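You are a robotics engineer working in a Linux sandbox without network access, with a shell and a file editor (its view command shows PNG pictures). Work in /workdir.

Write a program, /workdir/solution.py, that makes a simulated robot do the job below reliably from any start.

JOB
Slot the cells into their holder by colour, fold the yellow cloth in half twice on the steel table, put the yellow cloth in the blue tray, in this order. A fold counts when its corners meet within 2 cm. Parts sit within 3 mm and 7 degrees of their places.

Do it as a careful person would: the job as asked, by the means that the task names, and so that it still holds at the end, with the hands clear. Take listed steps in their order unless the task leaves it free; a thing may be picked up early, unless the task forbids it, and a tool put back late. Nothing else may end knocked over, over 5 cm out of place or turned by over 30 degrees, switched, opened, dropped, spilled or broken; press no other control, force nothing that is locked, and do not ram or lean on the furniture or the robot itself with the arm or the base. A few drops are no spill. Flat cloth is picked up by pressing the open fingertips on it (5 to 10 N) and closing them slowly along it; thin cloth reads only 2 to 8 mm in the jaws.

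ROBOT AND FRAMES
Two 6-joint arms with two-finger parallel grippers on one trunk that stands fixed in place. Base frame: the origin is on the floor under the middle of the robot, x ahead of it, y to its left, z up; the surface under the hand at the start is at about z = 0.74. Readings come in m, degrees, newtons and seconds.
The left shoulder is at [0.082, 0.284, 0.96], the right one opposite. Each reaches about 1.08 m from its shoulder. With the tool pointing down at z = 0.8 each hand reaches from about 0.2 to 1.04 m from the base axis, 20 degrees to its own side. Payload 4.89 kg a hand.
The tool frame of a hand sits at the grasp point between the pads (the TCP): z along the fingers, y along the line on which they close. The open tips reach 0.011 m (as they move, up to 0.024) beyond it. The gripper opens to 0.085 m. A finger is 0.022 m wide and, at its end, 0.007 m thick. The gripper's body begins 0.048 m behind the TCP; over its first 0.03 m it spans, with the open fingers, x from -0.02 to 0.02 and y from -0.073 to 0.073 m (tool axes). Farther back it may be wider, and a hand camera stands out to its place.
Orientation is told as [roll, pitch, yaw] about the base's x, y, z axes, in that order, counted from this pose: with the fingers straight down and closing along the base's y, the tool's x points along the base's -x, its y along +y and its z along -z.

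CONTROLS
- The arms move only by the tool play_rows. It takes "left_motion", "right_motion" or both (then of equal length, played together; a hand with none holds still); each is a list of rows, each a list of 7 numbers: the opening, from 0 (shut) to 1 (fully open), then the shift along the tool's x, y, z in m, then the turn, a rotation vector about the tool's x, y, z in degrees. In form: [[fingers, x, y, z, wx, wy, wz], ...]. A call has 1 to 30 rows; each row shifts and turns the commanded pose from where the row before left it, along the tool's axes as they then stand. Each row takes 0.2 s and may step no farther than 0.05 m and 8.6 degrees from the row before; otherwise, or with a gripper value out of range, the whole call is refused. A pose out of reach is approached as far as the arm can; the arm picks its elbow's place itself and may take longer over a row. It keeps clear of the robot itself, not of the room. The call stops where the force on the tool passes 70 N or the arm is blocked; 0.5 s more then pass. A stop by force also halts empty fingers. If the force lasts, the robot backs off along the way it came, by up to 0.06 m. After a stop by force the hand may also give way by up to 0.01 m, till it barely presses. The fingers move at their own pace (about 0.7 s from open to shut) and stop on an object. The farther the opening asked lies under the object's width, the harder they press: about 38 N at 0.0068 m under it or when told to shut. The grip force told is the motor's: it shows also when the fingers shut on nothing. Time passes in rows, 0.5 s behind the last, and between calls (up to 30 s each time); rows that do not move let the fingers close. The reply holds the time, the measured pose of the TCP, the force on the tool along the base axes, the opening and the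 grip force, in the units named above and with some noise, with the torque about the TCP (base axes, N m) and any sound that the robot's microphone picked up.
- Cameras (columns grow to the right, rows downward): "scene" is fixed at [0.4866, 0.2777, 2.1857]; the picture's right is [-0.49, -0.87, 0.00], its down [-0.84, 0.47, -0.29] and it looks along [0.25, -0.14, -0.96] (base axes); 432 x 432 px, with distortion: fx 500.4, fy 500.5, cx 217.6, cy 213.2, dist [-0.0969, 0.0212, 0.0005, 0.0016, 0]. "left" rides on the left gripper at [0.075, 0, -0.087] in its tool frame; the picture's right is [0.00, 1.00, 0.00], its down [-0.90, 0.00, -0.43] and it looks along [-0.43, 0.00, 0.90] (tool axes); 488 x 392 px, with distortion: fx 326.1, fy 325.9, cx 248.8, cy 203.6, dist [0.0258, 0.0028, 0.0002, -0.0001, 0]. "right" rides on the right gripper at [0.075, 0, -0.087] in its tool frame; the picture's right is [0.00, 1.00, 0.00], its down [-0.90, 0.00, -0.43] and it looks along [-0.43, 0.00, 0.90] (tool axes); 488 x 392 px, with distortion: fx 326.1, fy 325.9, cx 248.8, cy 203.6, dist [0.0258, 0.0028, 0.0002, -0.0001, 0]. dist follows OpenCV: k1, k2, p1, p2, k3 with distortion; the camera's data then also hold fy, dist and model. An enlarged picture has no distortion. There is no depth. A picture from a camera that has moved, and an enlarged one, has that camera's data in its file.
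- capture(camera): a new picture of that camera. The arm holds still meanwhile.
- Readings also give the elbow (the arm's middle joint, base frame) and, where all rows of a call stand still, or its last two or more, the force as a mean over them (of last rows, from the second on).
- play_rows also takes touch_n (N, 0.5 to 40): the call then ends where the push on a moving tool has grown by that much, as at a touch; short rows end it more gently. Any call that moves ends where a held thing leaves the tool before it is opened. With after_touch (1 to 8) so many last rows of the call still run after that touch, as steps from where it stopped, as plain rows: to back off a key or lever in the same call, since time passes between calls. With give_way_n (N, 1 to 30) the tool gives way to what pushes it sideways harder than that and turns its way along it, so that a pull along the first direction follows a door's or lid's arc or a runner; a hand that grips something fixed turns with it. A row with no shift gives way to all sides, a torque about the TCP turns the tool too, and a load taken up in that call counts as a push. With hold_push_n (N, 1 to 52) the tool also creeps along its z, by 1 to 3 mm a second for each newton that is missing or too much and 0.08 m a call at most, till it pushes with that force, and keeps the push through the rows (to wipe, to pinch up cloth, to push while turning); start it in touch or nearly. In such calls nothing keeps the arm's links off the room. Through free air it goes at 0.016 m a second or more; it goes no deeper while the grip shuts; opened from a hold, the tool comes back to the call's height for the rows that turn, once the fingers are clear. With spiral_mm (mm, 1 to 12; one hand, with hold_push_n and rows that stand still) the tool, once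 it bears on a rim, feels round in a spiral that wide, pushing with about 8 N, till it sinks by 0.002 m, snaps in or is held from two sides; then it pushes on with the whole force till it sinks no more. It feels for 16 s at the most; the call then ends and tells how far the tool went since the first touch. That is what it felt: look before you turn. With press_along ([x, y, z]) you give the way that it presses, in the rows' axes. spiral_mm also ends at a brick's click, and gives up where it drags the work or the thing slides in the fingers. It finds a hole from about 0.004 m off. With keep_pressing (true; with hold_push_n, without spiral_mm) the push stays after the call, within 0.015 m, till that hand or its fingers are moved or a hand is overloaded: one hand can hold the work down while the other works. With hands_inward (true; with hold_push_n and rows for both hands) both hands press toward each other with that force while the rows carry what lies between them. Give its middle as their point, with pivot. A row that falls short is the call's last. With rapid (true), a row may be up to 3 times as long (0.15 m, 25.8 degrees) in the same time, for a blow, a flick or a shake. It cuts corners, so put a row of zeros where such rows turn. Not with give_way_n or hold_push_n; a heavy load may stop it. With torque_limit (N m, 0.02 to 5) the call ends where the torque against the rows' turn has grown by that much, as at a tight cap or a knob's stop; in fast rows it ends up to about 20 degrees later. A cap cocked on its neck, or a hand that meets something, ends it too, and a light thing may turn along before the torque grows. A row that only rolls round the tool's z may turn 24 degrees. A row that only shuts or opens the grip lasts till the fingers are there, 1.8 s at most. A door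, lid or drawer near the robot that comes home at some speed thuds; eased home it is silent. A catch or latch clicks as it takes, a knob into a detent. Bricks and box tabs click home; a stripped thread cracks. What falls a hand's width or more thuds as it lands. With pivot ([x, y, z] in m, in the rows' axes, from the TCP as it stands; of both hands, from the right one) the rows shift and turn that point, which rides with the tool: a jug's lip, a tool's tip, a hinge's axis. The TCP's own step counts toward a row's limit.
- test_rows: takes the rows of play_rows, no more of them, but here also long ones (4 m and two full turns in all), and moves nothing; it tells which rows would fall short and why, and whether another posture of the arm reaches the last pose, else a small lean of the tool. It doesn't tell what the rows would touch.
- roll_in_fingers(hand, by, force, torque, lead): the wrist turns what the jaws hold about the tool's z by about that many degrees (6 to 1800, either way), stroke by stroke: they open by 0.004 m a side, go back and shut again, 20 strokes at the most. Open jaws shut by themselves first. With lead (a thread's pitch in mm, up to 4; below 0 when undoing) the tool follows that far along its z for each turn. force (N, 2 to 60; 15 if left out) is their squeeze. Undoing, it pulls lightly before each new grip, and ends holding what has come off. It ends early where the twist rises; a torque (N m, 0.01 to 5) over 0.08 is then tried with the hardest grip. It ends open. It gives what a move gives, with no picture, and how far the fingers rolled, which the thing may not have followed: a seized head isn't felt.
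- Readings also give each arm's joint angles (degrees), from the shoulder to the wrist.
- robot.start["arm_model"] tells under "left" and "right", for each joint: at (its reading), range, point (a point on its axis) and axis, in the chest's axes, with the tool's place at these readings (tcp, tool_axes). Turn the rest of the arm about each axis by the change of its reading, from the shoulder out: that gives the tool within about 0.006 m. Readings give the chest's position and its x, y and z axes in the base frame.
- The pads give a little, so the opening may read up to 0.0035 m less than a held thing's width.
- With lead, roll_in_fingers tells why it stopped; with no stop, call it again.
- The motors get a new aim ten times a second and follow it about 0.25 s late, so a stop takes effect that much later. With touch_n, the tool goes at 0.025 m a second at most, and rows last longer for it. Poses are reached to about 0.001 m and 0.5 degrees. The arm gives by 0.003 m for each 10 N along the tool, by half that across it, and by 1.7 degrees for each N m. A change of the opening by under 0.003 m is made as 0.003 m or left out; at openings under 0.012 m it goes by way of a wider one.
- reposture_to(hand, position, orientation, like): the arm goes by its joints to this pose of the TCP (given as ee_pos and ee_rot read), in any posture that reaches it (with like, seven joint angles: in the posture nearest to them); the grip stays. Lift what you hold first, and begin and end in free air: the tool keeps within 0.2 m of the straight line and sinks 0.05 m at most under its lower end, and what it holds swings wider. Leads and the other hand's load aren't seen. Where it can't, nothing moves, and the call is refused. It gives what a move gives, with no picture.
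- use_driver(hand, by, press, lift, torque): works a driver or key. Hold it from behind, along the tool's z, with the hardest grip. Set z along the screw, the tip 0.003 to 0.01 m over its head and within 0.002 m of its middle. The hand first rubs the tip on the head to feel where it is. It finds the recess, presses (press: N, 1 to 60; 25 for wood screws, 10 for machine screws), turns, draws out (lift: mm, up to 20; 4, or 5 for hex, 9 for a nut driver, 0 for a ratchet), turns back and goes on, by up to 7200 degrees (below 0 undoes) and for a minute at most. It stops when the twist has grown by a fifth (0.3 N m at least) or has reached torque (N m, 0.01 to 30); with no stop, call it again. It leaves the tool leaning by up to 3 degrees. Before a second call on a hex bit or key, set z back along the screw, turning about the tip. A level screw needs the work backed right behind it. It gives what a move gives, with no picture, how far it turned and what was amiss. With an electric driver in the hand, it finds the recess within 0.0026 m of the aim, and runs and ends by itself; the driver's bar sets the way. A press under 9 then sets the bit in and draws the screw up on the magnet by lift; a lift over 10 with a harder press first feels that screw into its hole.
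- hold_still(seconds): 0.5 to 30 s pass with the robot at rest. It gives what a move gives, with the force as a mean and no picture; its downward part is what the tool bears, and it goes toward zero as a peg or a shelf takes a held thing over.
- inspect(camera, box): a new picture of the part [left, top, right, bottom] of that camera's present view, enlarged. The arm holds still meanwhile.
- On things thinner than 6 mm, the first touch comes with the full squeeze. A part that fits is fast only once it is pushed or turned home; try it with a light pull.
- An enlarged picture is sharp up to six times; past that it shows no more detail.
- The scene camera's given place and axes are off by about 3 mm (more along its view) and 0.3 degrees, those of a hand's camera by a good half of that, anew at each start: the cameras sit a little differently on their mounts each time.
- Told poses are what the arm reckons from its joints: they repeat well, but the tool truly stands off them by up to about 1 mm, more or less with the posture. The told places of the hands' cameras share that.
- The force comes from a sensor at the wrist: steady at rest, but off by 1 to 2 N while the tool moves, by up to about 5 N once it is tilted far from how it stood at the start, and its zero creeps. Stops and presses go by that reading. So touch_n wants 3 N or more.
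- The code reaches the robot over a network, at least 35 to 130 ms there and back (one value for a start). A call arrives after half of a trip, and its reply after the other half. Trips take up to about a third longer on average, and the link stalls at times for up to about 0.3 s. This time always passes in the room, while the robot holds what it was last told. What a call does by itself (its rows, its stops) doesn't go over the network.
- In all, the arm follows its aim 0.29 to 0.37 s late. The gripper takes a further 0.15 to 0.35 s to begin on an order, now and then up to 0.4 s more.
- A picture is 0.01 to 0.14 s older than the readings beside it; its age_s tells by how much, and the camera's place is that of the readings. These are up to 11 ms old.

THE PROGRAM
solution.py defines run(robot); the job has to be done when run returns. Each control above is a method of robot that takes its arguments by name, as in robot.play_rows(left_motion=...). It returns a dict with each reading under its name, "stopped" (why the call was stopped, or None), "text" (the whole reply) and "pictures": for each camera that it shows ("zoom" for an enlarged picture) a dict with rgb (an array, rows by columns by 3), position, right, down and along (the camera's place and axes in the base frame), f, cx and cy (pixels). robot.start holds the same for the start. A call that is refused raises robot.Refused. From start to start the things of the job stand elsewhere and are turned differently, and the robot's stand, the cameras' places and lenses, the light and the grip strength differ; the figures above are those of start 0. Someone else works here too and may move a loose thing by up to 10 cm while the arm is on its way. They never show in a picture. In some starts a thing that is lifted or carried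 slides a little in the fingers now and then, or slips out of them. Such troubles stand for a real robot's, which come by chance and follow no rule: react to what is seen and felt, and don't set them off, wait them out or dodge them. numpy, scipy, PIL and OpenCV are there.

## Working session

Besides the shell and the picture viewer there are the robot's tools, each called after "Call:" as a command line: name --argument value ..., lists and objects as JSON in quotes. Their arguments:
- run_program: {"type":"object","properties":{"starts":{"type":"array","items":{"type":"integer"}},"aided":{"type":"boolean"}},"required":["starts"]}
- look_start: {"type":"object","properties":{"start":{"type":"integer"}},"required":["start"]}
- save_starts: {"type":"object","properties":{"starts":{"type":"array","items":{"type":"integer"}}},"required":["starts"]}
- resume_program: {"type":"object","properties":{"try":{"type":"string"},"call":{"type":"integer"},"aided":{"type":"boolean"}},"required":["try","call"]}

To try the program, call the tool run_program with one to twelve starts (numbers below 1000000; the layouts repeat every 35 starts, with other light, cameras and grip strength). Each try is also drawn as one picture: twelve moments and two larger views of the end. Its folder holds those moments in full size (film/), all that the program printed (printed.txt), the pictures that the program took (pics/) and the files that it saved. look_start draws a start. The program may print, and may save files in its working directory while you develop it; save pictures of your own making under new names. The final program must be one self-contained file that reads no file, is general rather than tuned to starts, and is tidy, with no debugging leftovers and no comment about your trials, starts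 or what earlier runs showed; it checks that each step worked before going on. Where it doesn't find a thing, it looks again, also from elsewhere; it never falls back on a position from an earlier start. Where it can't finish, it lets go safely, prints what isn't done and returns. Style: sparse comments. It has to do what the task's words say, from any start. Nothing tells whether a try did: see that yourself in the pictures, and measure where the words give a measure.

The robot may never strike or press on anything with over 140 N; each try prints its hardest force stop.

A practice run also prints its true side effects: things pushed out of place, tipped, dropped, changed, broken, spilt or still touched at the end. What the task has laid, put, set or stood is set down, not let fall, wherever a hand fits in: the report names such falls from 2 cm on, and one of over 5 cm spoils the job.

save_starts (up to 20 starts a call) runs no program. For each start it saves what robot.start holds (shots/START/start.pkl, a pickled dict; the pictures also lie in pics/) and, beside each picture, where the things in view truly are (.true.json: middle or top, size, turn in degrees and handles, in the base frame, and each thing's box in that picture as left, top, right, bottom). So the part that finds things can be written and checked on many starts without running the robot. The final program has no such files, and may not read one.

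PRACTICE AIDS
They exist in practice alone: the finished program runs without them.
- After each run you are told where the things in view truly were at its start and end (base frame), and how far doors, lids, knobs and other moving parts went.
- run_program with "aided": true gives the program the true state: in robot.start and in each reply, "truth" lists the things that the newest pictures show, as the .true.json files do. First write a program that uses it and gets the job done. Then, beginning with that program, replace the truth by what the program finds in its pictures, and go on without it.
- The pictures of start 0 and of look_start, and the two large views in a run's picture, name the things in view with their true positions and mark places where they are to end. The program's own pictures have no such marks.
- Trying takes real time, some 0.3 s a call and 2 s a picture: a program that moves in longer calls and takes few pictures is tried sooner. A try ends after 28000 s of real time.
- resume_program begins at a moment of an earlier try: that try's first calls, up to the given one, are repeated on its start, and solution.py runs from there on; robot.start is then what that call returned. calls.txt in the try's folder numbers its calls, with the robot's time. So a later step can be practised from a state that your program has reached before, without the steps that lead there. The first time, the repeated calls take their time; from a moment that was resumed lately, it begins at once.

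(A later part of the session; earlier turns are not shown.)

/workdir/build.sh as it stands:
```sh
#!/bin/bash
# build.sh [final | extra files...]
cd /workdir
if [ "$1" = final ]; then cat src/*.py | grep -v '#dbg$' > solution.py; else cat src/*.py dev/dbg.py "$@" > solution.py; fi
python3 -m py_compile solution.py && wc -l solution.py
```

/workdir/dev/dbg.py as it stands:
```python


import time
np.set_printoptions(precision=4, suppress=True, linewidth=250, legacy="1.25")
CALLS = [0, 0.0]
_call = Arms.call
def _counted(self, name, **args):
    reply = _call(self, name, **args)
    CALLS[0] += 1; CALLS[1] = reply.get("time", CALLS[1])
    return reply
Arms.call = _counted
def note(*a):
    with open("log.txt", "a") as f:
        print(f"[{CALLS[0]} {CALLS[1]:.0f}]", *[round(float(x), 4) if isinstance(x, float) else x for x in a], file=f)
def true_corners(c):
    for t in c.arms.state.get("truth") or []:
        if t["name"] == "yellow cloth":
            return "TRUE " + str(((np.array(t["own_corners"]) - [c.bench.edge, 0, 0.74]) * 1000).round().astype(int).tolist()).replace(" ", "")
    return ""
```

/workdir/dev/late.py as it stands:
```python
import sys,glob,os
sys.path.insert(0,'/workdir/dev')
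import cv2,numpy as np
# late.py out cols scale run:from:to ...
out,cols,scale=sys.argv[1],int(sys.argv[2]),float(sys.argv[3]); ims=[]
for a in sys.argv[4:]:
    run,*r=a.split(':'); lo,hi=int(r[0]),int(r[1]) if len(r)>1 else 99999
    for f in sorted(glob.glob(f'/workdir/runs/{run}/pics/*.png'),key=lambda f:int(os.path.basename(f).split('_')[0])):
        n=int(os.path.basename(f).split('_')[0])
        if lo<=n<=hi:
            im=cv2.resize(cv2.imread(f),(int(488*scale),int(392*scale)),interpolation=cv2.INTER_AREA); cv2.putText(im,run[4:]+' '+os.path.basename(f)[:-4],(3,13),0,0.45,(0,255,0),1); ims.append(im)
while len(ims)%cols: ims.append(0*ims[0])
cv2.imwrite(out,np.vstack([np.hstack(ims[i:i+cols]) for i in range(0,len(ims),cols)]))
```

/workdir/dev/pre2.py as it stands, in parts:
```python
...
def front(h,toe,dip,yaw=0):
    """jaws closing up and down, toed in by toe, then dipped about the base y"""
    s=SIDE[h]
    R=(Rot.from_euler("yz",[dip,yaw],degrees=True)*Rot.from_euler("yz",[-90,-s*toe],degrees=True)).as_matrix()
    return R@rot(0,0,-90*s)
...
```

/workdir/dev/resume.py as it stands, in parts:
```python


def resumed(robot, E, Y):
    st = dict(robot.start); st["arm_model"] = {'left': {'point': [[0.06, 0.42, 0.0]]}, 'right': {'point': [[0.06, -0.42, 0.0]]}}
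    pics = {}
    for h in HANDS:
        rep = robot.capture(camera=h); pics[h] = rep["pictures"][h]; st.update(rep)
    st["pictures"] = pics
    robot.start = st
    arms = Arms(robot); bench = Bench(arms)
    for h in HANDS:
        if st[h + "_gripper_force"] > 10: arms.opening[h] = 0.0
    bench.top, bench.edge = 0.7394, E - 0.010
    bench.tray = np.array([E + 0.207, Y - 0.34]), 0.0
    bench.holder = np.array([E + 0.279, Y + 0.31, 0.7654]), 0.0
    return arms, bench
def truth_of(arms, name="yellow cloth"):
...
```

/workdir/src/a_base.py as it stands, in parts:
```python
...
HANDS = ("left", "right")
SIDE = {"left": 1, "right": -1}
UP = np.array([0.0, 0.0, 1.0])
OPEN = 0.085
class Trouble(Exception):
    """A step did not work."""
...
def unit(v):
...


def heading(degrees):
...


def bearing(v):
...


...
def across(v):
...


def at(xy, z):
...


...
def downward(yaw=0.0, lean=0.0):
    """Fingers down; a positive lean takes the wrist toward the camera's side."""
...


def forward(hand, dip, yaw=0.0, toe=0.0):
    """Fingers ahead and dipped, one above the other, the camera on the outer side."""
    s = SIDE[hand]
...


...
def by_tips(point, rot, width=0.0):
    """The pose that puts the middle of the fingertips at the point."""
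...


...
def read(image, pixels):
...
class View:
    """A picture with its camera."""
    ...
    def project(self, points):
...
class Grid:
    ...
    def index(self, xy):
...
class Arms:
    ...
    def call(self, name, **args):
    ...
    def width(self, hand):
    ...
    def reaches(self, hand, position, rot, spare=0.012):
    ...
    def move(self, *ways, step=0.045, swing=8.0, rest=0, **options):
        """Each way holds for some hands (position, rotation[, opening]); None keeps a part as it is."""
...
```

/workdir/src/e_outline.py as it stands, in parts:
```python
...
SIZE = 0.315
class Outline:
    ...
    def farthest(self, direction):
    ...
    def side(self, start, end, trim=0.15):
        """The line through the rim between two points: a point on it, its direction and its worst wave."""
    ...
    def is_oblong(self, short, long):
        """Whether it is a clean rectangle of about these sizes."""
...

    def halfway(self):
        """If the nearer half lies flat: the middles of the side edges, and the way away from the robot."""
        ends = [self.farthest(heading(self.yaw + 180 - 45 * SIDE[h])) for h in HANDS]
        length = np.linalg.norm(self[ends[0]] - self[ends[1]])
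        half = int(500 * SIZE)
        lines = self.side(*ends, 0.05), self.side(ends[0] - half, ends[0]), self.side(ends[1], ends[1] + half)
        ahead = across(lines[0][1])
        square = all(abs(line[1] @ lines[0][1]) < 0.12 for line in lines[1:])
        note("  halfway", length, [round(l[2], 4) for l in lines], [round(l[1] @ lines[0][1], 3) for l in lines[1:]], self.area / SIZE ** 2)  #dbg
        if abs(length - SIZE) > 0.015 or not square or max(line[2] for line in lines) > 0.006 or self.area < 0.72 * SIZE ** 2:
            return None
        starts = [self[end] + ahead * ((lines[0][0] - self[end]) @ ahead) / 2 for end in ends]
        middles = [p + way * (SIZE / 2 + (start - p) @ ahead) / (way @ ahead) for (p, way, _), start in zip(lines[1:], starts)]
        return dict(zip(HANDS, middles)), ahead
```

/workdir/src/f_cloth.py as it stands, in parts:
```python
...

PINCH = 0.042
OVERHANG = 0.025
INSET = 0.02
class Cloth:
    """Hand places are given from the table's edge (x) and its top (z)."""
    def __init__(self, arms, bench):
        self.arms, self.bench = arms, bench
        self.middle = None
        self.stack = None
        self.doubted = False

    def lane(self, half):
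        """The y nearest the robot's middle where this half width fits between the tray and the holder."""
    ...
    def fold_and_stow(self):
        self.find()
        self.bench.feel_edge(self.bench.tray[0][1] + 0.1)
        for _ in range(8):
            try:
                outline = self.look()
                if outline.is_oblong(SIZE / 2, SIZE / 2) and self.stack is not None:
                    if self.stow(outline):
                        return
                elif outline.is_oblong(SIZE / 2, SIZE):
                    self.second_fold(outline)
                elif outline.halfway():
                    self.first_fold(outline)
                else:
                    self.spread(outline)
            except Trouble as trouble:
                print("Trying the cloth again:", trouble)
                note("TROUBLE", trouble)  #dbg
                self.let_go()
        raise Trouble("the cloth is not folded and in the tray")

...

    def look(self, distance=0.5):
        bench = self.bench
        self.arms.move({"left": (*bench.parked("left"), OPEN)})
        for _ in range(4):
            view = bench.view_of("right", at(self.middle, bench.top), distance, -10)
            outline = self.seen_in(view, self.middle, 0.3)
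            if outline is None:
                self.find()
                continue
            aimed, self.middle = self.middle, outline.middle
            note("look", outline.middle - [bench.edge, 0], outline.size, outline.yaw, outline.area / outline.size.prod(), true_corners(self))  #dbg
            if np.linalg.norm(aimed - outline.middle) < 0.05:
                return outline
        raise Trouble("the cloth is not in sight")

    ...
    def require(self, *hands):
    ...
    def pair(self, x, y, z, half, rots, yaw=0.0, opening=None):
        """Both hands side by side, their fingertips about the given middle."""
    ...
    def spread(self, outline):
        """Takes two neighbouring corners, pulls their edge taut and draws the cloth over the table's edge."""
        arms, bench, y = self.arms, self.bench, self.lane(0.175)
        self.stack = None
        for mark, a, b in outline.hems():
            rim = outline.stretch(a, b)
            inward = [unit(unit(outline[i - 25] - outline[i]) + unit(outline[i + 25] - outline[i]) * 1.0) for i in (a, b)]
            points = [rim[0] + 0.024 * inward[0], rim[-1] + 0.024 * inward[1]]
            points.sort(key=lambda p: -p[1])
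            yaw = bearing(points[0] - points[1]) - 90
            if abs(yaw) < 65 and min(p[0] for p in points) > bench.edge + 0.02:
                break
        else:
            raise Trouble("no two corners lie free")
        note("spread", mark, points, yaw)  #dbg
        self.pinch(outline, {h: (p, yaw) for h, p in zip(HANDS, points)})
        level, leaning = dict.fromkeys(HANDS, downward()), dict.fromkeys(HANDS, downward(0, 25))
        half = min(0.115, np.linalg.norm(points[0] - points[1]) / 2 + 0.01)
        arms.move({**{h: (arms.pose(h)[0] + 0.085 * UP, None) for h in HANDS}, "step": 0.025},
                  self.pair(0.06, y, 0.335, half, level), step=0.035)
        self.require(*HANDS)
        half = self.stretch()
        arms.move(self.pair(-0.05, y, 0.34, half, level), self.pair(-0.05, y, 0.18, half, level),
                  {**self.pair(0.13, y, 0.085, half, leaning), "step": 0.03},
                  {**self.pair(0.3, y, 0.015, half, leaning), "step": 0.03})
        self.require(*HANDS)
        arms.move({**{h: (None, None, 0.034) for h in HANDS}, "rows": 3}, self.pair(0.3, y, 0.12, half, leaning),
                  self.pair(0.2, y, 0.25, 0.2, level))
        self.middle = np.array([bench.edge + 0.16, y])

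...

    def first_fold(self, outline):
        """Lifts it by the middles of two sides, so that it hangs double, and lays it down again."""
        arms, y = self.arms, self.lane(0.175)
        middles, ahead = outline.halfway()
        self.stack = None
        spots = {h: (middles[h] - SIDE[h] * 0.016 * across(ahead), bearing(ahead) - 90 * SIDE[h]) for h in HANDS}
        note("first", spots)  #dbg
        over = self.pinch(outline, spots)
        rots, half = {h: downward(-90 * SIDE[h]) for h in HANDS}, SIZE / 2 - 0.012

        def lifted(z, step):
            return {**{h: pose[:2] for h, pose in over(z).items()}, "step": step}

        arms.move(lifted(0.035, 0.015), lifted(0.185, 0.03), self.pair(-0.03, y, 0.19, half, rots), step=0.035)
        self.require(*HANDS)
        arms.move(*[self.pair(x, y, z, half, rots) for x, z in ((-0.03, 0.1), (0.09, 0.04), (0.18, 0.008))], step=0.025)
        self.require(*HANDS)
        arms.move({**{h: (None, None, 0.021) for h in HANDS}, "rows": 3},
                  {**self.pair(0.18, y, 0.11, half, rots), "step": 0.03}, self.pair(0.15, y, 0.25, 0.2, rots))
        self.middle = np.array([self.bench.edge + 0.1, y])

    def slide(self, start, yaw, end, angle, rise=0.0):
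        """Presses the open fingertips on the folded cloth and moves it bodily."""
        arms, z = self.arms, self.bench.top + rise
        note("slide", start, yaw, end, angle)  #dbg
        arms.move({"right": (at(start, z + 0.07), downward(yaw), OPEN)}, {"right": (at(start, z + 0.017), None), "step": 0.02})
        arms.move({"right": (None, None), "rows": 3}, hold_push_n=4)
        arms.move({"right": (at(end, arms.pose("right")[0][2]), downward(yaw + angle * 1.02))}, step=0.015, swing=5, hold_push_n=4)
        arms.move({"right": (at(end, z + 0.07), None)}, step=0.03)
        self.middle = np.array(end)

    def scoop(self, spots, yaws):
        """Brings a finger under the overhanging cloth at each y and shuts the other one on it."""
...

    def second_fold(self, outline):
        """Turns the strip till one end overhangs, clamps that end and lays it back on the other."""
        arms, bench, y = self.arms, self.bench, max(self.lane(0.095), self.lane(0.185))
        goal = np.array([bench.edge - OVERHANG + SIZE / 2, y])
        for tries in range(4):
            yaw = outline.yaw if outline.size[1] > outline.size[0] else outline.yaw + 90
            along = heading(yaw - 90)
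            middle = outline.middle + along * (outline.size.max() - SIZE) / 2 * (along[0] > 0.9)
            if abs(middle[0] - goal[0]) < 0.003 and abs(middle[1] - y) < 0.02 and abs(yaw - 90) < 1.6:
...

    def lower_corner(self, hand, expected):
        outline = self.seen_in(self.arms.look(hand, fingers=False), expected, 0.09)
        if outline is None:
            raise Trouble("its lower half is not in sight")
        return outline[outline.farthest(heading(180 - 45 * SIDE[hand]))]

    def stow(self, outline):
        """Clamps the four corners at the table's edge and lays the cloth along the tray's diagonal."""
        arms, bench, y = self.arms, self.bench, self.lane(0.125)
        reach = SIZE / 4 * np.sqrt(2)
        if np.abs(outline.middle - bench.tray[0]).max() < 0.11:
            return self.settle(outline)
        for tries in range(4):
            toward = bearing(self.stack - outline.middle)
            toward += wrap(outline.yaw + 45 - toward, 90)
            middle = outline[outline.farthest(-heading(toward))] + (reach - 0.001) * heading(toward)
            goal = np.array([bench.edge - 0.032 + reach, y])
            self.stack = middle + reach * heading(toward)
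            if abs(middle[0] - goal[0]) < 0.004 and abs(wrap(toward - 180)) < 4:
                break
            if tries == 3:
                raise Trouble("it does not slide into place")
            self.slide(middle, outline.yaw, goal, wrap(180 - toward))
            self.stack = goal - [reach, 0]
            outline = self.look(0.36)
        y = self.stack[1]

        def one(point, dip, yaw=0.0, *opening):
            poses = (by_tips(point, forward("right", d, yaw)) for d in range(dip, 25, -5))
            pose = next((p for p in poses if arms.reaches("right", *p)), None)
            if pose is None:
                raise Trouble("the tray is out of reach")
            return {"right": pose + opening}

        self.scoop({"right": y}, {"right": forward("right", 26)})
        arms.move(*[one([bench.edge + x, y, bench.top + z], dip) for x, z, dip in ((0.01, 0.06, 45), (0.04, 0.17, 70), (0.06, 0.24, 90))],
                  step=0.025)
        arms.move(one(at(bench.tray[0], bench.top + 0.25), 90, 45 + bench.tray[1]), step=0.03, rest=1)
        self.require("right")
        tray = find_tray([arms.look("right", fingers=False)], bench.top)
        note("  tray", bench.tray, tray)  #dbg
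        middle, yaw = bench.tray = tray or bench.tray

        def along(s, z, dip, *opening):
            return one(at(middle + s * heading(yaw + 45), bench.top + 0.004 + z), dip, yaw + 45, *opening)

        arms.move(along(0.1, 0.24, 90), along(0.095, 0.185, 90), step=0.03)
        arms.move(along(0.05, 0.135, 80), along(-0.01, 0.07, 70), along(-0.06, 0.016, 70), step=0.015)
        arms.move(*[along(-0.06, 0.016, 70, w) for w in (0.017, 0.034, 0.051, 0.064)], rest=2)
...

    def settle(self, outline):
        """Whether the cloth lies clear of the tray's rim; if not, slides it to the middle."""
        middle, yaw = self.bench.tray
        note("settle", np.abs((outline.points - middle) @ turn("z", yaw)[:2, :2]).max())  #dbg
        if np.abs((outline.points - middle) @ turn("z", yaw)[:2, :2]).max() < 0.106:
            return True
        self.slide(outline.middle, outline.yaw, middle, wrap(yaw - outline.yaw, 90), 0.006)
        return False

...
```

View /workdir/view/a.png

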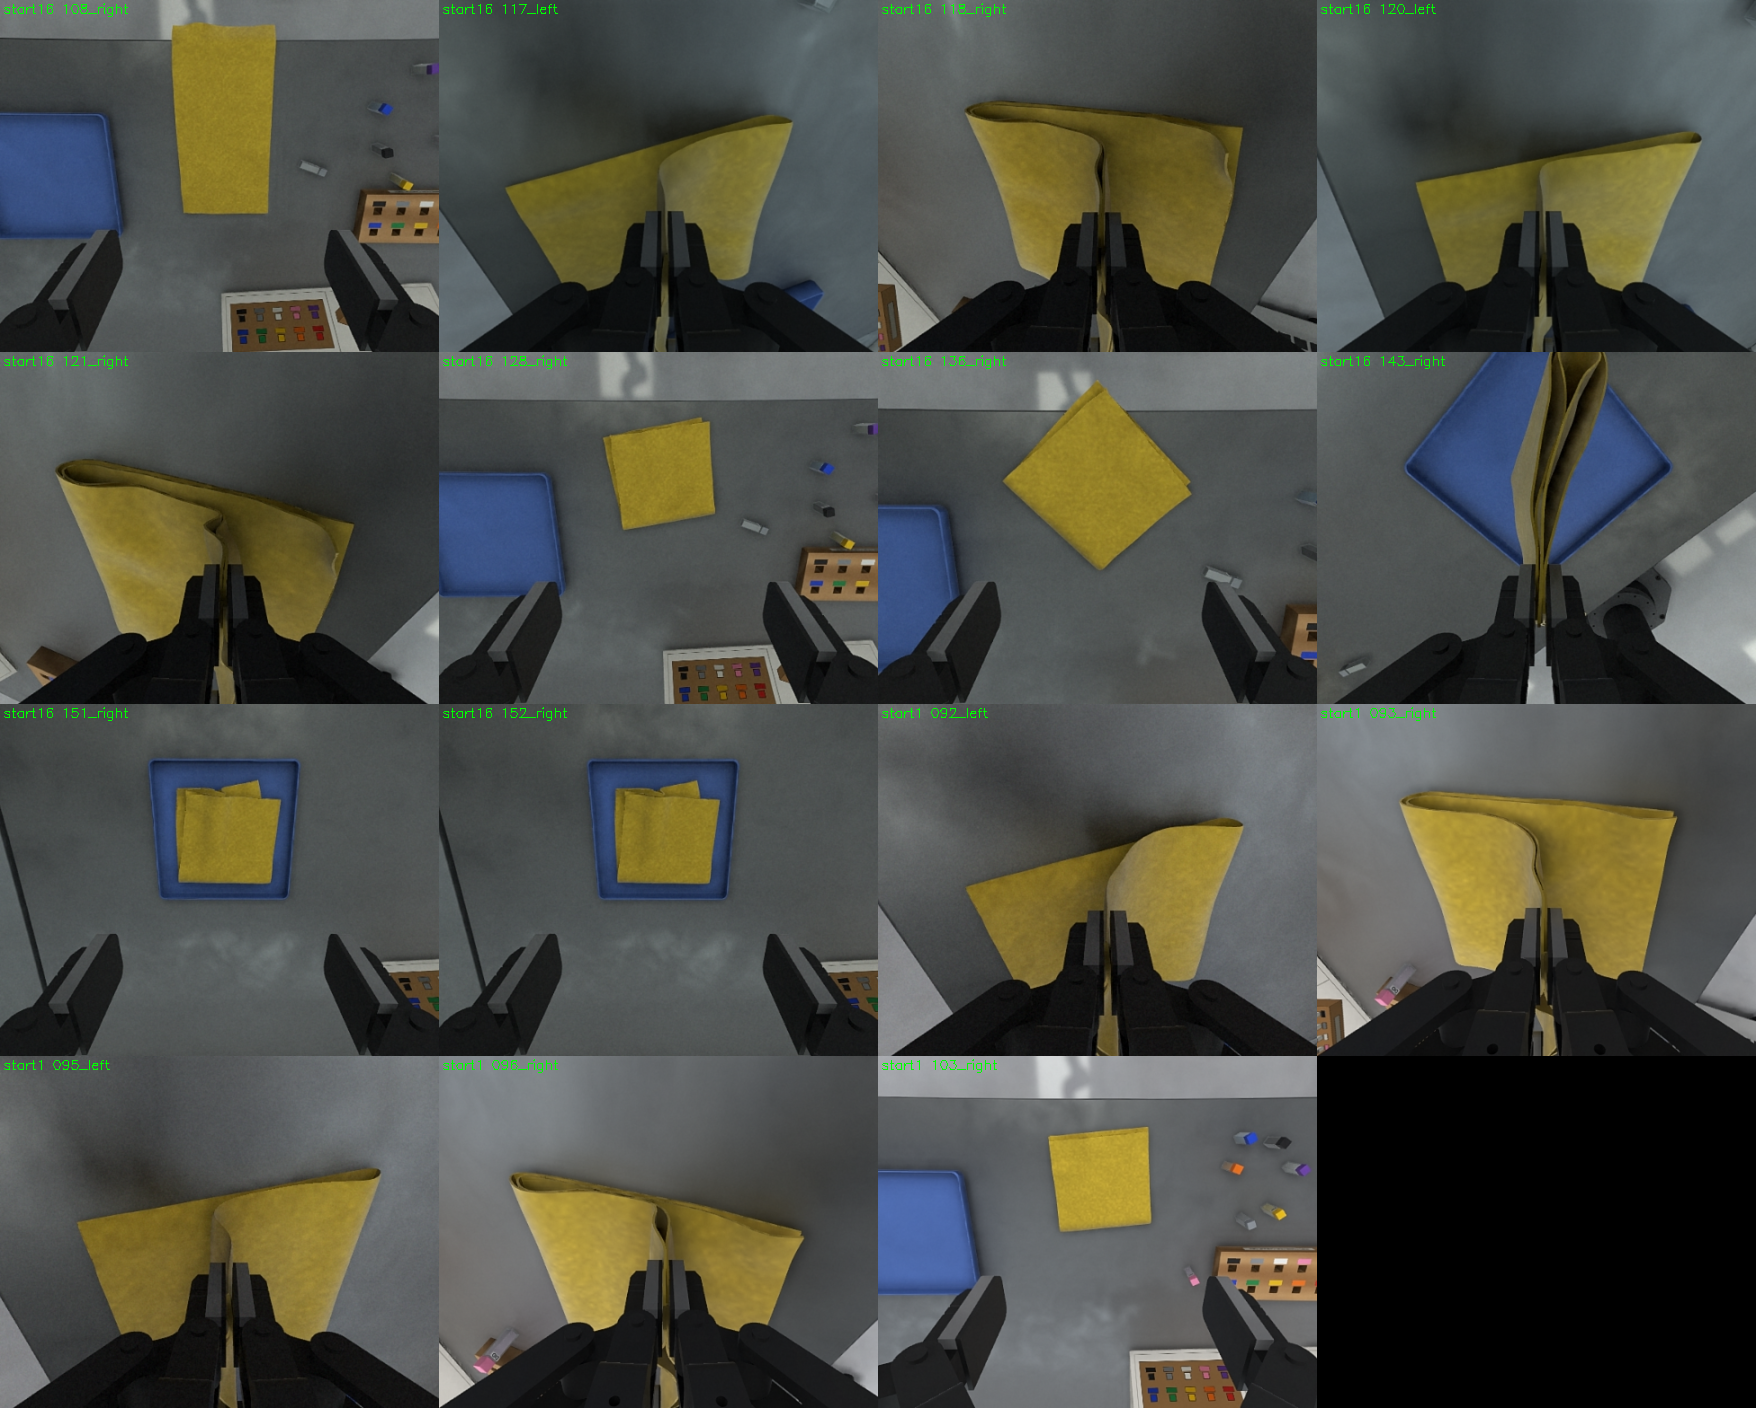

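```bash
cd /workdir && cp src/f_cloth.py dev/f_cloth_v1.py && cp src/e_outline.py dev/e_outline_v1.py && python3 - <<'E'
p='src/e_outline.py'; s=open(p).read()
s=s[:s.index("    def halfway(self):")]+'''    def front(self, yaw):
        """The side that faces against the yaw: its left and right end, and how far it is from a clean one."""
        left, right = (self.farthest(heading(yaw + 180 - 45 * SIDE[h])) for h in HANDS)
        point, way, wave = self.side(left, right, 0.08)
        ends = []
        for line in (self.side(left - 90, left - 20, 0), self.side(right + 20, right + 90, 0)):
            wave = max(wave, line[2] + 0.03 * abs(line[1] @ way))
            ends.append(point + way * ((line[0] - point) @ way))
        return np.array(ends), wave
'''
open(p,'w').write(s)

p='src/f_cloth.py'; s=open(p).read()
def between(a,b,new):
    global s
    i=s.index(a); j=s.index(b,i); s=s[:i]+new+s[j:]
s=s.replace("PINCH = 0.042","PINCH = 0.05").replace("        self.stack = None\n        self.doubted","        self.folds = 0\n        self.doubted")
between("                if outline.is_oblong(SIZE / 2, SIZE / 2) and","            except Trouble as trouble",'''                if self.folds == 2 and outline.is_oblong(SIZE / 2, SIZE / 2):
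                    if self.stow(outline):
                        return
                elif self.folds == 1 and outline.is_oblong(SIZE / 2, SIZE):
                    self.fold(outline, SIZE / 2)
                elif self.lies_open(outline):
                    self.folds = 0
                    self.fold(outline, SIZE)
                else:
                    self.folds = 0
                    self.spread(outline)
''')
s=s.replace("        self.stack = None\n        for mark","        for mark").replace("0.024 * inward[0]","0.029 * inward[0]").replace("0.024 * inward[1]","0.029 * inward[1]")
s=s.replace("half = min(0.115,","half = min(0.105,").replace("0.3, y, 0.015, half","0.27, y, 0.015, half").replace("self.pair(0.3, y, 0.12, half","self.pair(0.27, y, 0.12, half").replace("(None, None, 0.034) for h in HANDS}, \"rows\": 3}, self.pair(0.27","(None, None, 0.04) for h in HANDS}, \"rows\": 3}, self.pair(0.27")
between("    def first_fold(self","    def slide(self",'''    def lies_open(self, outline):
        ends, wave = outline.front(outline.yaw)
        note("  open?", np.linalg.norm(ends[0] - ends[1]), wave, outline.area / SIZE ** 2)  #dbg
        return abs(np.linalg.norm(ends[0] - ends[1]) - SIZE) < 0.015 and wave < 0.011 and outline.area > 0.62 * SIZE ** 2

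''')
between("    def second_fold(self","    def lower_corner(self",'''    def overhang(self, outline, yaw, width, grip, y):
        """Slides the side that faces against the yaw over the table's edge, pressing this far behind it;
        gives the y of its middle and how far its two ends overhang."""
        edge = self.bench.edge
        for _ in range(4):
            ends, wave = outline.front(yaw)
            yaw = bearing(ends[0] - ends[1]) - 90
            ends[:, 0] -= 0.17 * np.clip(edge - ends[:, 0], 0, 0.04)
            note("  front", ends - [edge, 0], wave)  #dbg
            if abs(np.linalg.norm(ends[0] - ends[1]) - width) > 0.02:
                raise Trouble("it has lost its shape")
            if np.abs(edge - ends[:, 0] - OVERHANG).max() < 0.007 and abs(ends[:, 1].mean() - y) < 0.025:
                return ends[:, 1].mean(), edge - ends[:, 0]
            self.slide(ends.mean(0) + grip * heading(yaw), yaw + 90 * (yaw < -45), [edge - OVERHANG + grip, y], -yaw)
            self.middle, yaw = np.array([edge + 0.05, y]), 0.0
            outline = self.look(0.36, again=False)
        raise Trouble("it does not slide into place")

    def fold(self, outline, width):
        """Clamps the overhanging side, draws the cloth out over the table and lays that side back on the other."""
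        arms, bench = self.arms, self.bench
        if width == SIZE:
            y, over = self.overhang(outline, outline.yaw, width, 0.06, self.lane(0.18))
        else:
            yaw = outline.yaw - 90 * (outline.size[1] > outline.size[0])
            y, over = self.overhang(outline, yaw, width, SIZE / 2, self.lane(0.185))
        half = width / 2 - INSET

        def both(x, z, dip, y=y, **more):
            return self.pair(x, y, z, half, {h: forward(h, dip, toe=15) for h in HANDS}, **more)

        note("fold", y, over)  #dbg
        self.scoop({h: y + SIDE[h] * half for h in HANDS}, {h: forward(h, 26, toe=15) for h in HANDS})
        arms.move(both(0.01, 0.06, 45), both(0.04, 0.2, 70), both(0.01, 0.31, 90), both(-0.04, 0.31, 90), step=0.03)
        self.require(*HANDS)
        arms.move(both(-0.04, 0.2, 90), both(0.11, 0.13, 80), both(0.305, 0.05, 60), step=0.025)
        arms.move(both(0.21, 0.09, 60), both(0.1, 0.055, 70), step=0.02, rest=1)
        self.require(*HANDS)
        for z in (0.035, 0.018):
            corners = np.array([self.lower_corner(h, np.array([bench.edge + 0.04, y + SIDE[h] * width / 2])) for h in HANDS])
            tips = corners + (over[:, None] + 0.006) * across(unit(corners[1] - corners[0]))
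            yaw = bearing(tips[0] - tips[1]) - 90
            x, y = tips.mean(0) - [bench.edge, 0]
            note("  corners", corners - [bench.edge, 0], yaw, x, y, true_corners(self))  #dbg
            if abs(yaw) > 25 or abs(np.linalg.norm(corners[0] - corners[1]) - width) > 0.02:
                raise Trouble("its lower half does not lie flat")
            arms.move(both(x + (z - 0.018), z, 70, y, yaw=yaw), step=0.012, rest=1)
        arms.look("right"); note("  down", true_corners(self))  #dbg
        arms.move(*[both(x, z, 70, y, yaw=yaw, opening=w) for w in (0.017, 0.034, 0.051, 0.068)], rest=2)
        arms.look("right"); note("  opened", true_corners(self))  #dbg
        arms.move({**both(x - 0.005, 0.06, 70, y, yaw=yaw), "step": 0.02},
                  {h: ([bench.edge, y + SIDE[h] * 0.2, bench.top + 0.21], downward(-90 * SIDE[h]), OPEN) for h in HANDS})
        self.folds += 1
        self.middle = corners.mean(0) + SIZE / 4 * heading(yaw)

''')
between("    def stow(self","    def settle(self",'''    def stow(self, outline):
        """Clamps the middle of the open side and lays the cloth in the tray."""
        arms, bench = self.arms, self.bench
        if np.abs(outline.middle - bench.tray[0]).max() < 0.11:
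            return self.settle(outline)
        y, over = self.overhang(outline, outline.yaw, SIZE / 2, SIZE / 4, self.lane(0.125))

        def one(point, dip, yaw=0.0, *opening):
            poses = (by_tips(point, forward("right", d, yaw)) for d in range(dip, 25, -5))
            pose = next((p for p in poses if arms.reaches("right", *p)), None)
            if pose is None:
                raise Trouble("the tray is out of reach")
            return {"right": pose + opening}

        self.scoop({"right": y}, {"right": forward("right", 26)})
        arms.move(*[one([bench.edge + x, y, bench.top + z], dip) for x, z, dip in ((0.01, 0.05, 45), (0.04, 0.13, 70), (0.06, 0.19, 90))],
                  step=0.025)
        arms.move(one(at(bench.tray[0], bench.top + 0.19), 90), step=0.03, rest=1)
        self.require("right")
        arms.look("right"); note("  hang", true_corners(self))  #dbg
        middle, yaw = bench.tray

        def along(s, z, dip, *opening):
            return one(at(middle + s * heading(yaw), bench.top + 0.004 + z), dip, yaw, *opening)

        end = over.mean() + 0.006 - SIZE / 4
        arms.move(along(0.085, 0.18, 90), along(0.085, 0.137, 90), step=0.025)
        arms.move(along(0.045, 0.1, 80), along(0, 0.055, 70), along(end, 0.016, 70), step=0.015)
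        arms.look("right"); note("  down", true_corners(self))  #dbg
        arms.move(*[along(end, 0.016, 70, w) for w in (0.017, 0.034, 0.051, 0.064)], rest=2)
        arms.move({**along(end, 0.066, 70), "step": 0.015}, {"right": (at(middle - [0.08, 0], bench.top + 0.22), downward(), OPEN)})
        self.middle = middle
        return False

''')
s=s.replace("def look(self, distance=0.5):","def look(self, distance=0.5, again=True):").replace("if np.linalg.norm(aimed - outline.middle) < 0.05:","if np.linalg.norm(aimed - outline.middle) < 0.05 or not again:")
open(p,'w').write(s)
E
cat > dev/x2.py <<'E'

def run(robot):
    arms, bench = resumed(robot, 0.58, -0.06)
    c = Cloth(arms, bench)
    c.find = lambda: setattr(c, "middle", np.array([0.75, -0.08])); bench.feel_edge = lambda y: None
    try:
        c.fold_and_stow()
    except Trouble as t:
        print("GAVE UP", t)
    arms.look("right")
    note("END", true_corners(c))
E
sed -i 's/for _ in range(8):/for _ in range(6):/' src/f_cloth.py
./build.sh dev/resume.py dev/x2.py
```

```text
1369 solution.py
```

Call:
resume_program --try "020_start12" --call 188 --aided true

```text
start 12: the program ran to its end; ended at 485 s after 86 calls; force stops 0; side effects: none; picture: runs/026_start12/film.png
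truly, at the start (base frame, m): red reference cell middle [0.848, 0.458, 0.764], turned 156.0 degrees; orange reference cell middle [0.654, 0.31, 0.764], turned 15.0 degrees; yellow reference cell middle [0.773, 0.029, 0.764], turned -69.0 degrees; green reference cell middle [0.609, 0.336, 0.764], turned -179.0 degrees; blue reference cell middle [0.702, 0.152, 0.764], turned 9.0 degrees; purple reference cell middle [0.717, 0.259, 0.764], turned -8.0 degrees; pink reference cell middle [0.742, 0.174, 0.764], turned -180.0 degrees; white reference cell middle [0.783, 0.315, 0.764], turned 4.0 degrees; grey reference cell middle [0.724, 0.063, 0.764], turned 0.0 degrees; black reference cell middle [0.648, 0.179, 0.764], turned 94.0 degrees; yellow cloth middle [0.755, -0.093, 0.758], its own corners [[0.784, -0.052, 0.741], [0.815, -0.165, 0.741], [0.724, -0.21, 0.741], [0.669, 0.032, 0.741]], 34% lying open; steel table top [0.974, -0.06, 0.74], turned -90.0 degrees; cel tray top [0.79, -0.4, 0.744], turned -90.0 degrees; wooden cell holder middle [0.86, 0.25, 0.753], turned -90.0 degrees
truly, at the end (base frame, m): red reference cell middle [0.89, 0.329, 0.772], turned -90.0 degrees; orange reference cell middle [0.89, 0.289, 0.772], turned -90.0 degrees; yellow reference cell middle [0.89, 0.248, 0.772], turned -90.0 degrees; green reference cell middle [0.889, 0.207, 0.772], turned -91.0 degrees; blue reference cell middle [0.889, 0.168, 0.772], turned -90.0 degrees; purple reference cell middle [0.847, 0.328, 0.772], turned -90.0 degrees; pink reference cell middle [0.847, 0.288, 0.772], turned -90.0 degrees; white reference cell middle [0.847, 0.248, 0.772], turned -90.0 degrees; grey reference cell middle [0.847, 0.208, 0.772], turned -91.0 degrees; yellow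 cloth middle [0.655, -0.038, 0.738], its own corners [[0.569, 0.114, 0.676], [0.571, -0.192, 0.695], [0.741, -0.178, 0.743], [0.696, 0.069, 0.751]], 57% lying open; steel table top [0.974, -0.06, 0.74], turned -90.0 degrees; cel tray top [0.79, -0.4, 0.744], turned -90.0 degrees; blue tray middle [0.79, -0.4, 0.751], turned -90.0 degrees
Trying the cloth again: it does not slide into place
Trying the cloth again: no two corners lie free
Trying the cloth again: no two corners lie free
GAVE UP the cloth is not folded and in the tray
```

```bash
cd /workdir; tr -d '\n' < runs/026_start12/log.txt | sed 's/\[\([0-9]* [0-9]*\)\] /\n[\1] /g' | cut -c1-220; python3 dev/late.py view/a.png 6 0.6 026_start12:228
```

```text
[3 316] look [ 0.1618 -0.1009] [0.2476 0.2073] -19.3212 0.6483 TRUE [[214,-52,1],[245,-165,1],[154,-210,1],[99,32,1]]
[3 316]   open? 0.1804 0.0281 0.3353
[3 316] spread 1.2529 [array([0.6711, 0.0019]), array([ 0.7153, -0.1791])] 13.748
[5 320]   agreed 0.9976
[8 328]   widths [0.0023, 0.0023]
[9 331]   widths [0.0023, 0.0023]
[10 332]   stretch 0.214 5.55
[11 336]   widths [0.0023, 0.0023]
[15 347] look [ 0.1856 -0.0025] [0.2665 0.2981] -7.4722 0.7982 TRUE [[183,113,1],[34,-131,1],[276,-145,3],[276,90,2]]
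[15 347]   open? 0.3035 0.0174 0.639
[15 347] spread 0.497 [array([0.7348, 0.1237]), array([ 0.6296, -0.1124])] -24.0123
[17 351]   agreed 0.969
[20 364]   widths [0.007, 0.0066]
[21 367]   widths [0.0023, 0.0023]
[25 371]   stretch 0.2476 2.5
[26 376]   widths [0.0023, 0.0023]
[30 384] look [ 0.2004 -0.0252] [0.253  0.2822] -7.5756 0.8474 TRUE [[287,98,8],[253,-165,2],[59,-142,1],[162,100,3]]
[30 384]   open? 0.2599 0.0093 0.6097
[30 384] spread 0.4037 [array([0.706 , 0.0851]), array([ 0.6535, -0.1232])] -14.1548
[32 388]   agreed 0.9524
[35 400]   widths [0.0027, 0.0074]
[36 404]   widths [0.0027, 0.0027]
[36 404]   stretch 0.2056 5.65
[37 408]   widths [0.0027, 0.0027]
[41 420] look [0.2033 0.0236] [0.268  0.3159] -14.6988 0.8382 TRUE [[122,207,3],[34,-93,1],[247,-146,3],[290,97,11]]
[43 421] look [0.2043 0.0217] [0.2684 0.3154] -15.176 0.8354 TRUE [[122,207,3],[34,-93,1],[247,-146,3],[290,97,11]]
[43 421]   open? 0.3125 0.0037 0.7126
[43 421]   front [[ 0.1222  0.2066] [ 0.0328 -0.0928]] 0.0037
[43 421] slide [0.705  0.0397] -16.6269 [0.605, -0.033999999999999975] 16.6269
[50 433] look [ 0.103  -0.0272] [0.262  0.3153] 4.2446 0.79 TRUE [[-20,121,-21],[-15,-191,-12],[198,-177,3],[162,68,11]]
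[50 433]   front [[-0.0075  0.1269] [-0.0237 -0.1861]] 0.0058
[50 433] slide [ 0.6143 -0.0322] -2.5306 [0.605, -0.033999999999999975] 2.5306
[57 441] look [ 0.1002 -0.0299] [0.2515 0.3149] 5.1156 0.7682 TRUE [[-14,116,-37],[-11,-195,-21],[192,-178,3],[150,69,11]]
[57 441]   front [[-0.0038  0.1239] [-0.0128 -0.19  ]] 0.0066
[57 441] slide [ 0.6217 -0.0345] -1.4039 [0.605, -0.033999999999999975] 1.4039
[64 450] look [ 0.1016 -0.0287] [0.242  0.3146] 5.3632 0.7793 TRUE [[-4,116,-47],[-3,-193,-29],[188,-177,3],[143,70,11]]
[64 450]   front [[-0.006   0.1246] [-0.0082 -0.19  ]] 0.004
[64 450] slide [ 0.6229 -0.033 ] -0.3318 [0.605, -0.033999999999999975] 0.3318
[71 459] look [ 0.0913 -0.0289] [0.222  0.3174] 6.189 0.7648 TRUE [[-1,114,-64],[1,-192,-45],[171,-178,3],[126,69,11]]
[71 459] TROUBLE it does not slide into place
[76 469] look [ 0.0915 -0.0291] [0.2208 0.3156] 5.9688 0.7805 TRUE [[-1,114,-64],[1,-192,-45],[171,-178,3],[126,69,11]]
[76 469]   open? 0.3115 0.0073 0.5481
[76 469] TROUBLE no two corners lie free
[81 479] look [ 0.0913 -0.0292] [0.221  0.3156] 5.9701 0.7795 TRUE [[-1,114,-64],[1,-192,-45],[171,-178,3],[126,69,11]]
[81 479]   open? 0.3115 0.0076 0.548
[81 479] TROUBLE no two corners lie free
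[84 484] END TRUE [[-1,114,-64],[1,-192,-45],[171,-178,3],[126,69,11]]
```

View /workdir/view/a.png

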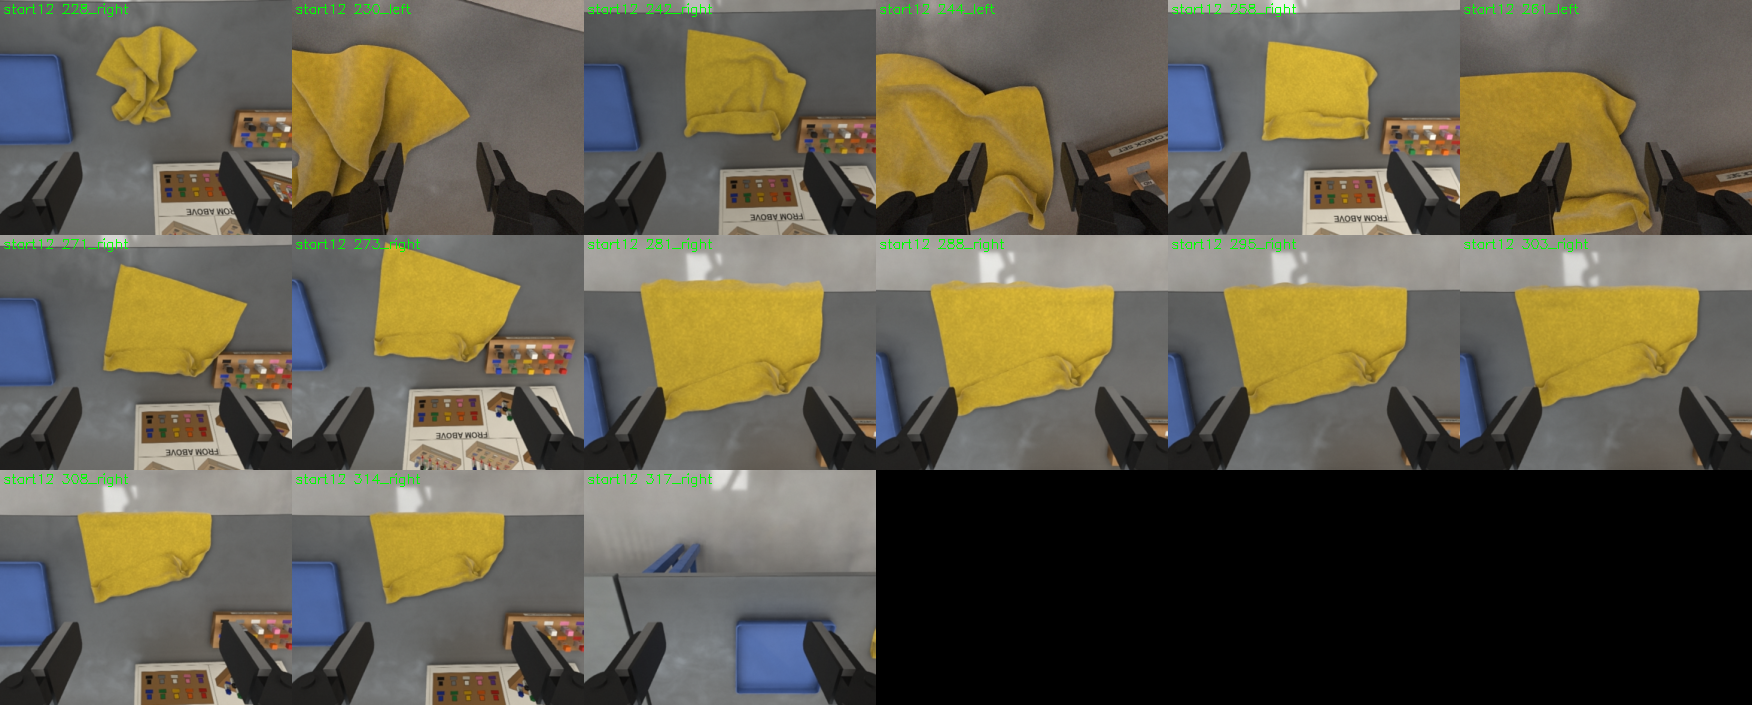

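```bash
cd /workdir && cat > dev/x3.py <<'E'

def run(robot):
    global PINCH
    arms, bench = resumed(robot, 0.58, -0.06)
    c = Cloth(arms, bench); c.middle = np.array([0.75, -0.08])
    scene = View(arms.call("capture", camera="scene")["pictures"]["scene"])
    u, v = scene.project(np.array([0.68, -0.03, 0.85]))
    box = [int(u - 75), int(v - 75), int(u + 75), int(v + 75)]
    o = c.look()
    move = arms.move
    def spy(*ways, **k):
        for w in ways:
            r = move(w, **k)
            if arms.opening["left"] < 0.045:
                arms.call("inspect", camera="scene", box=box); arms.look("left"); arms.look("right")
                note("   at", *[arms.pose(h)[0] - [bench.edge, 0, bench.top] for h in HANDS], arms.width("left"), arms.width("right"), true_corners(c))
        return r
    arms.move = spy
    c.spread(o)
    arms.move = move
    c.look()
E
./build.sh dev/resume.py dev/x3.py
```

```text
1379 solution.py
```

Call:
resume_program --try "020_start12" --call 188 --aided true

```text
start 12: the program ran to its end; ended at 356 s after 55 calls; force stops 0; side effects: none; picture: runs/027_start12/film.png
truly, at the start (base frame, m): red reference cell middle [0.848, 0.458, 0.764], turned 156.0 degrees; orange reference cell middle [0.654, 0.31, 0.764], turned 15.0 degrees; yellow reference cell middle [0.773, 0.029, 0.764], turned -69.0 degrees; green reference cell middle [0.609, 0.336, 0.764], turned -179.0 degrees; blue reference cell middle [0.702, 0.152, 0.764], turned 9.0 degrees; purple reference cell middle [0.717, 0.259, 0.764], turned -8.0 degrees; pink reference cell middle [0.742, 0.174, 0.764], turned -180.0 degrees; white reference cell middle [0.783, 0.315, 0.764], turned 4.0 degrees; grey reference cell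 middle [0.724, 0.063, 0.764], turned 0.0 degrees; black reference cell middle [0.648, 0.179, 0.764], turned 94.0 degrees; yellow cloth middle [0.755, -0.093, 0.758], its own corners [[0.784, -0.052, 0.741], [0.815, -0.165, 0.741], [0.724, -0.21, 0.741], [0.669, 0.032, 0.741]], 34% lying open; steel table top [0.974, -0.06, 0.74], turned -90.0 degrees; cel tray top [0.79, -0.4, 0.744], turned -90.0 degrees; wooden cell holder middle [0.86, 0.25, 0.753], turned -90.0 degrees
truly, at the end (base frame, m): red reference cell middle [0.89, 0.329, 0.772], turned -90.0 degrees; orange reference cell middle [0.89, 0.289, 0.772], turned -90.0 degrees; yellow reference cell middle [0.89, 0.248, 0.772], turned -90.0 degrees; green reference cell middle [0.889, 0.207, 0.772], turned -91.0 degrees; blue reference cell middle [0.889, 0.168, 0.772], turned -90.0 degrees; purple reference cell middle [0.847, 0.328, 0.772], turned -90.0 degrees; pink reference cell middle [0.847, 0.288, 0.772], turned -90.0 degrees; white reference cell middle [0.847, 0.248, 0.772], turned -90.0 degrees; grey reference cell middle [0.847, 0.208, 0.772], turned -91.0 degrees; black reference cell middle [0.846, 0.169, 0.772], turned -90.0 degrees; yellow cloth middle [0.767, -0.006, 0.746], its own corners [[0.666, 0.078, 0.742], [0.604, -0.127, 0.741], [0.824, -0.171, 0.741], [0.837, 0.097, 0.742]], 65% lying open; steel table top [0.974, -0.06, 0.74], turned -90.0 degrees; cel tray top [0.79, -0.4, 0.744], turned -90.0 degrees
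```

```bash
cd /workdir && cat > dev/log.sh <<'E'
#!/bin/bash
tr -d '\n' < /workdir/runs/$1/log.txt | sed 's/\[\([0-9]* [0-9]*\)\] /\n[\1] /g' | cut -c1-${2:-220}; echo
E
chmod +x dev/log.sh; dev/log.sh 027_start12; python3 dev/late.py view/a.png 6 0.6 027_start12:232
```

```text
[4 317] look [ 0.1619 -0.101 ] [0.2481 0.2072] -19.4028 0.6467 TRUE [[214,-52,1],[245,-165,1],[154,-210,1],[99,32,1]]
[4 317] spread 1.2852 [array([0.671 , 0.0018]), array([ 0.715 , -0.1793])] 13.6426
[7 323]   agreed 0.9976
[10 329]   widths [0.0023, 0.0023]
[14 331]    at [0.1012 0.0018 0.1077] [ 0.1458 -0.1791  0.1077] 0.0023 0.0023 TRUE [[224,-34,1],[249,-157,1],[146,-181,78],[98,13,71]]
[18 333]    at [0.0593 0.0744 0.359 ] [ 0.0599 -0.1307  0.3584] 0.0023 0.0023 TRUE [[54,78,116],[100,-157,78],[60,-134,330],[59,86,322]]
[18 333]   widths [0.0023, 0.0023]
[22 335]    at [0.0592 0.0792 0.3599] [ 0.0593 -0.1349  0.3593] 0.0023 0.0023 TRUE [[76,100,114],[123,-156,80],[60,-137,330],[59,91,323]]
[22 335]   stretch 0.2141 5.85
[26 336]    at [-0.0498  0.0779  0.3646] [-0.0496 -0.1362  0.3645] 0.0023 0.0023 TRUE [[-23,93,116],[24,-159,87],[-49,-139,335],[-50,90,328]]
[30 338]    at [-0.0504  0.0786  0.2056] [-0.0498 -0.1363  0.2052] 0.0023 0.0023 TRUE [[-27,97,-31],[7,-135,-77],[-49,-138,176],[-51,90,169]]
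[34 341]    at [0.119  0.0783 0.107 ] [ 0.1191 -0.1364  0.1062] 0.0023 0.0023 TRUE [[-30,68,28],[2,-122,-78],[132,-139,80],[134,90,73]]
[38 343]    at [0.2595 0.078  0.0363] [ 0.2599 -0.1359  0.0377] 0.0023 0.0023 TRUE [[92,79,2],[33,-126,1],[272,-139,11],[271,93,7]]
[38 343]   widths [0.0023, 0.0023]
[42 346]    at [0.2591 0.077  0.0368] [ 0.2602 -0.1345  0.0378] 0.0406 0.0406 TRUE [[97,78,2],[34,-127,1],[261,-158,4],[267,97,2]]
[46 348]    at [0.2611 0.0807 0.1404] [ 0.2597 -0.1396  0.1411] 0.0406 0.0406 TRUE [[96,78,2],[34,-127,1],[254,-171,1],[267,97,2]]
[50 350]    at [0.2006 0.1706 0.2751] [ 0.1998 -0.2273  0.2757] 0.0406 0.0406 TRUE [[96,78,2],[34,-127,1],[254,-171,1],[267,97,2]]
[53 356] look [ 0.1777 -0.0153] [0.2625 0.291 ] -5.3588 0.8458 TRUE [[96,78,2],[34,-127,1],[254,-171,1],[267,97,2]]
```

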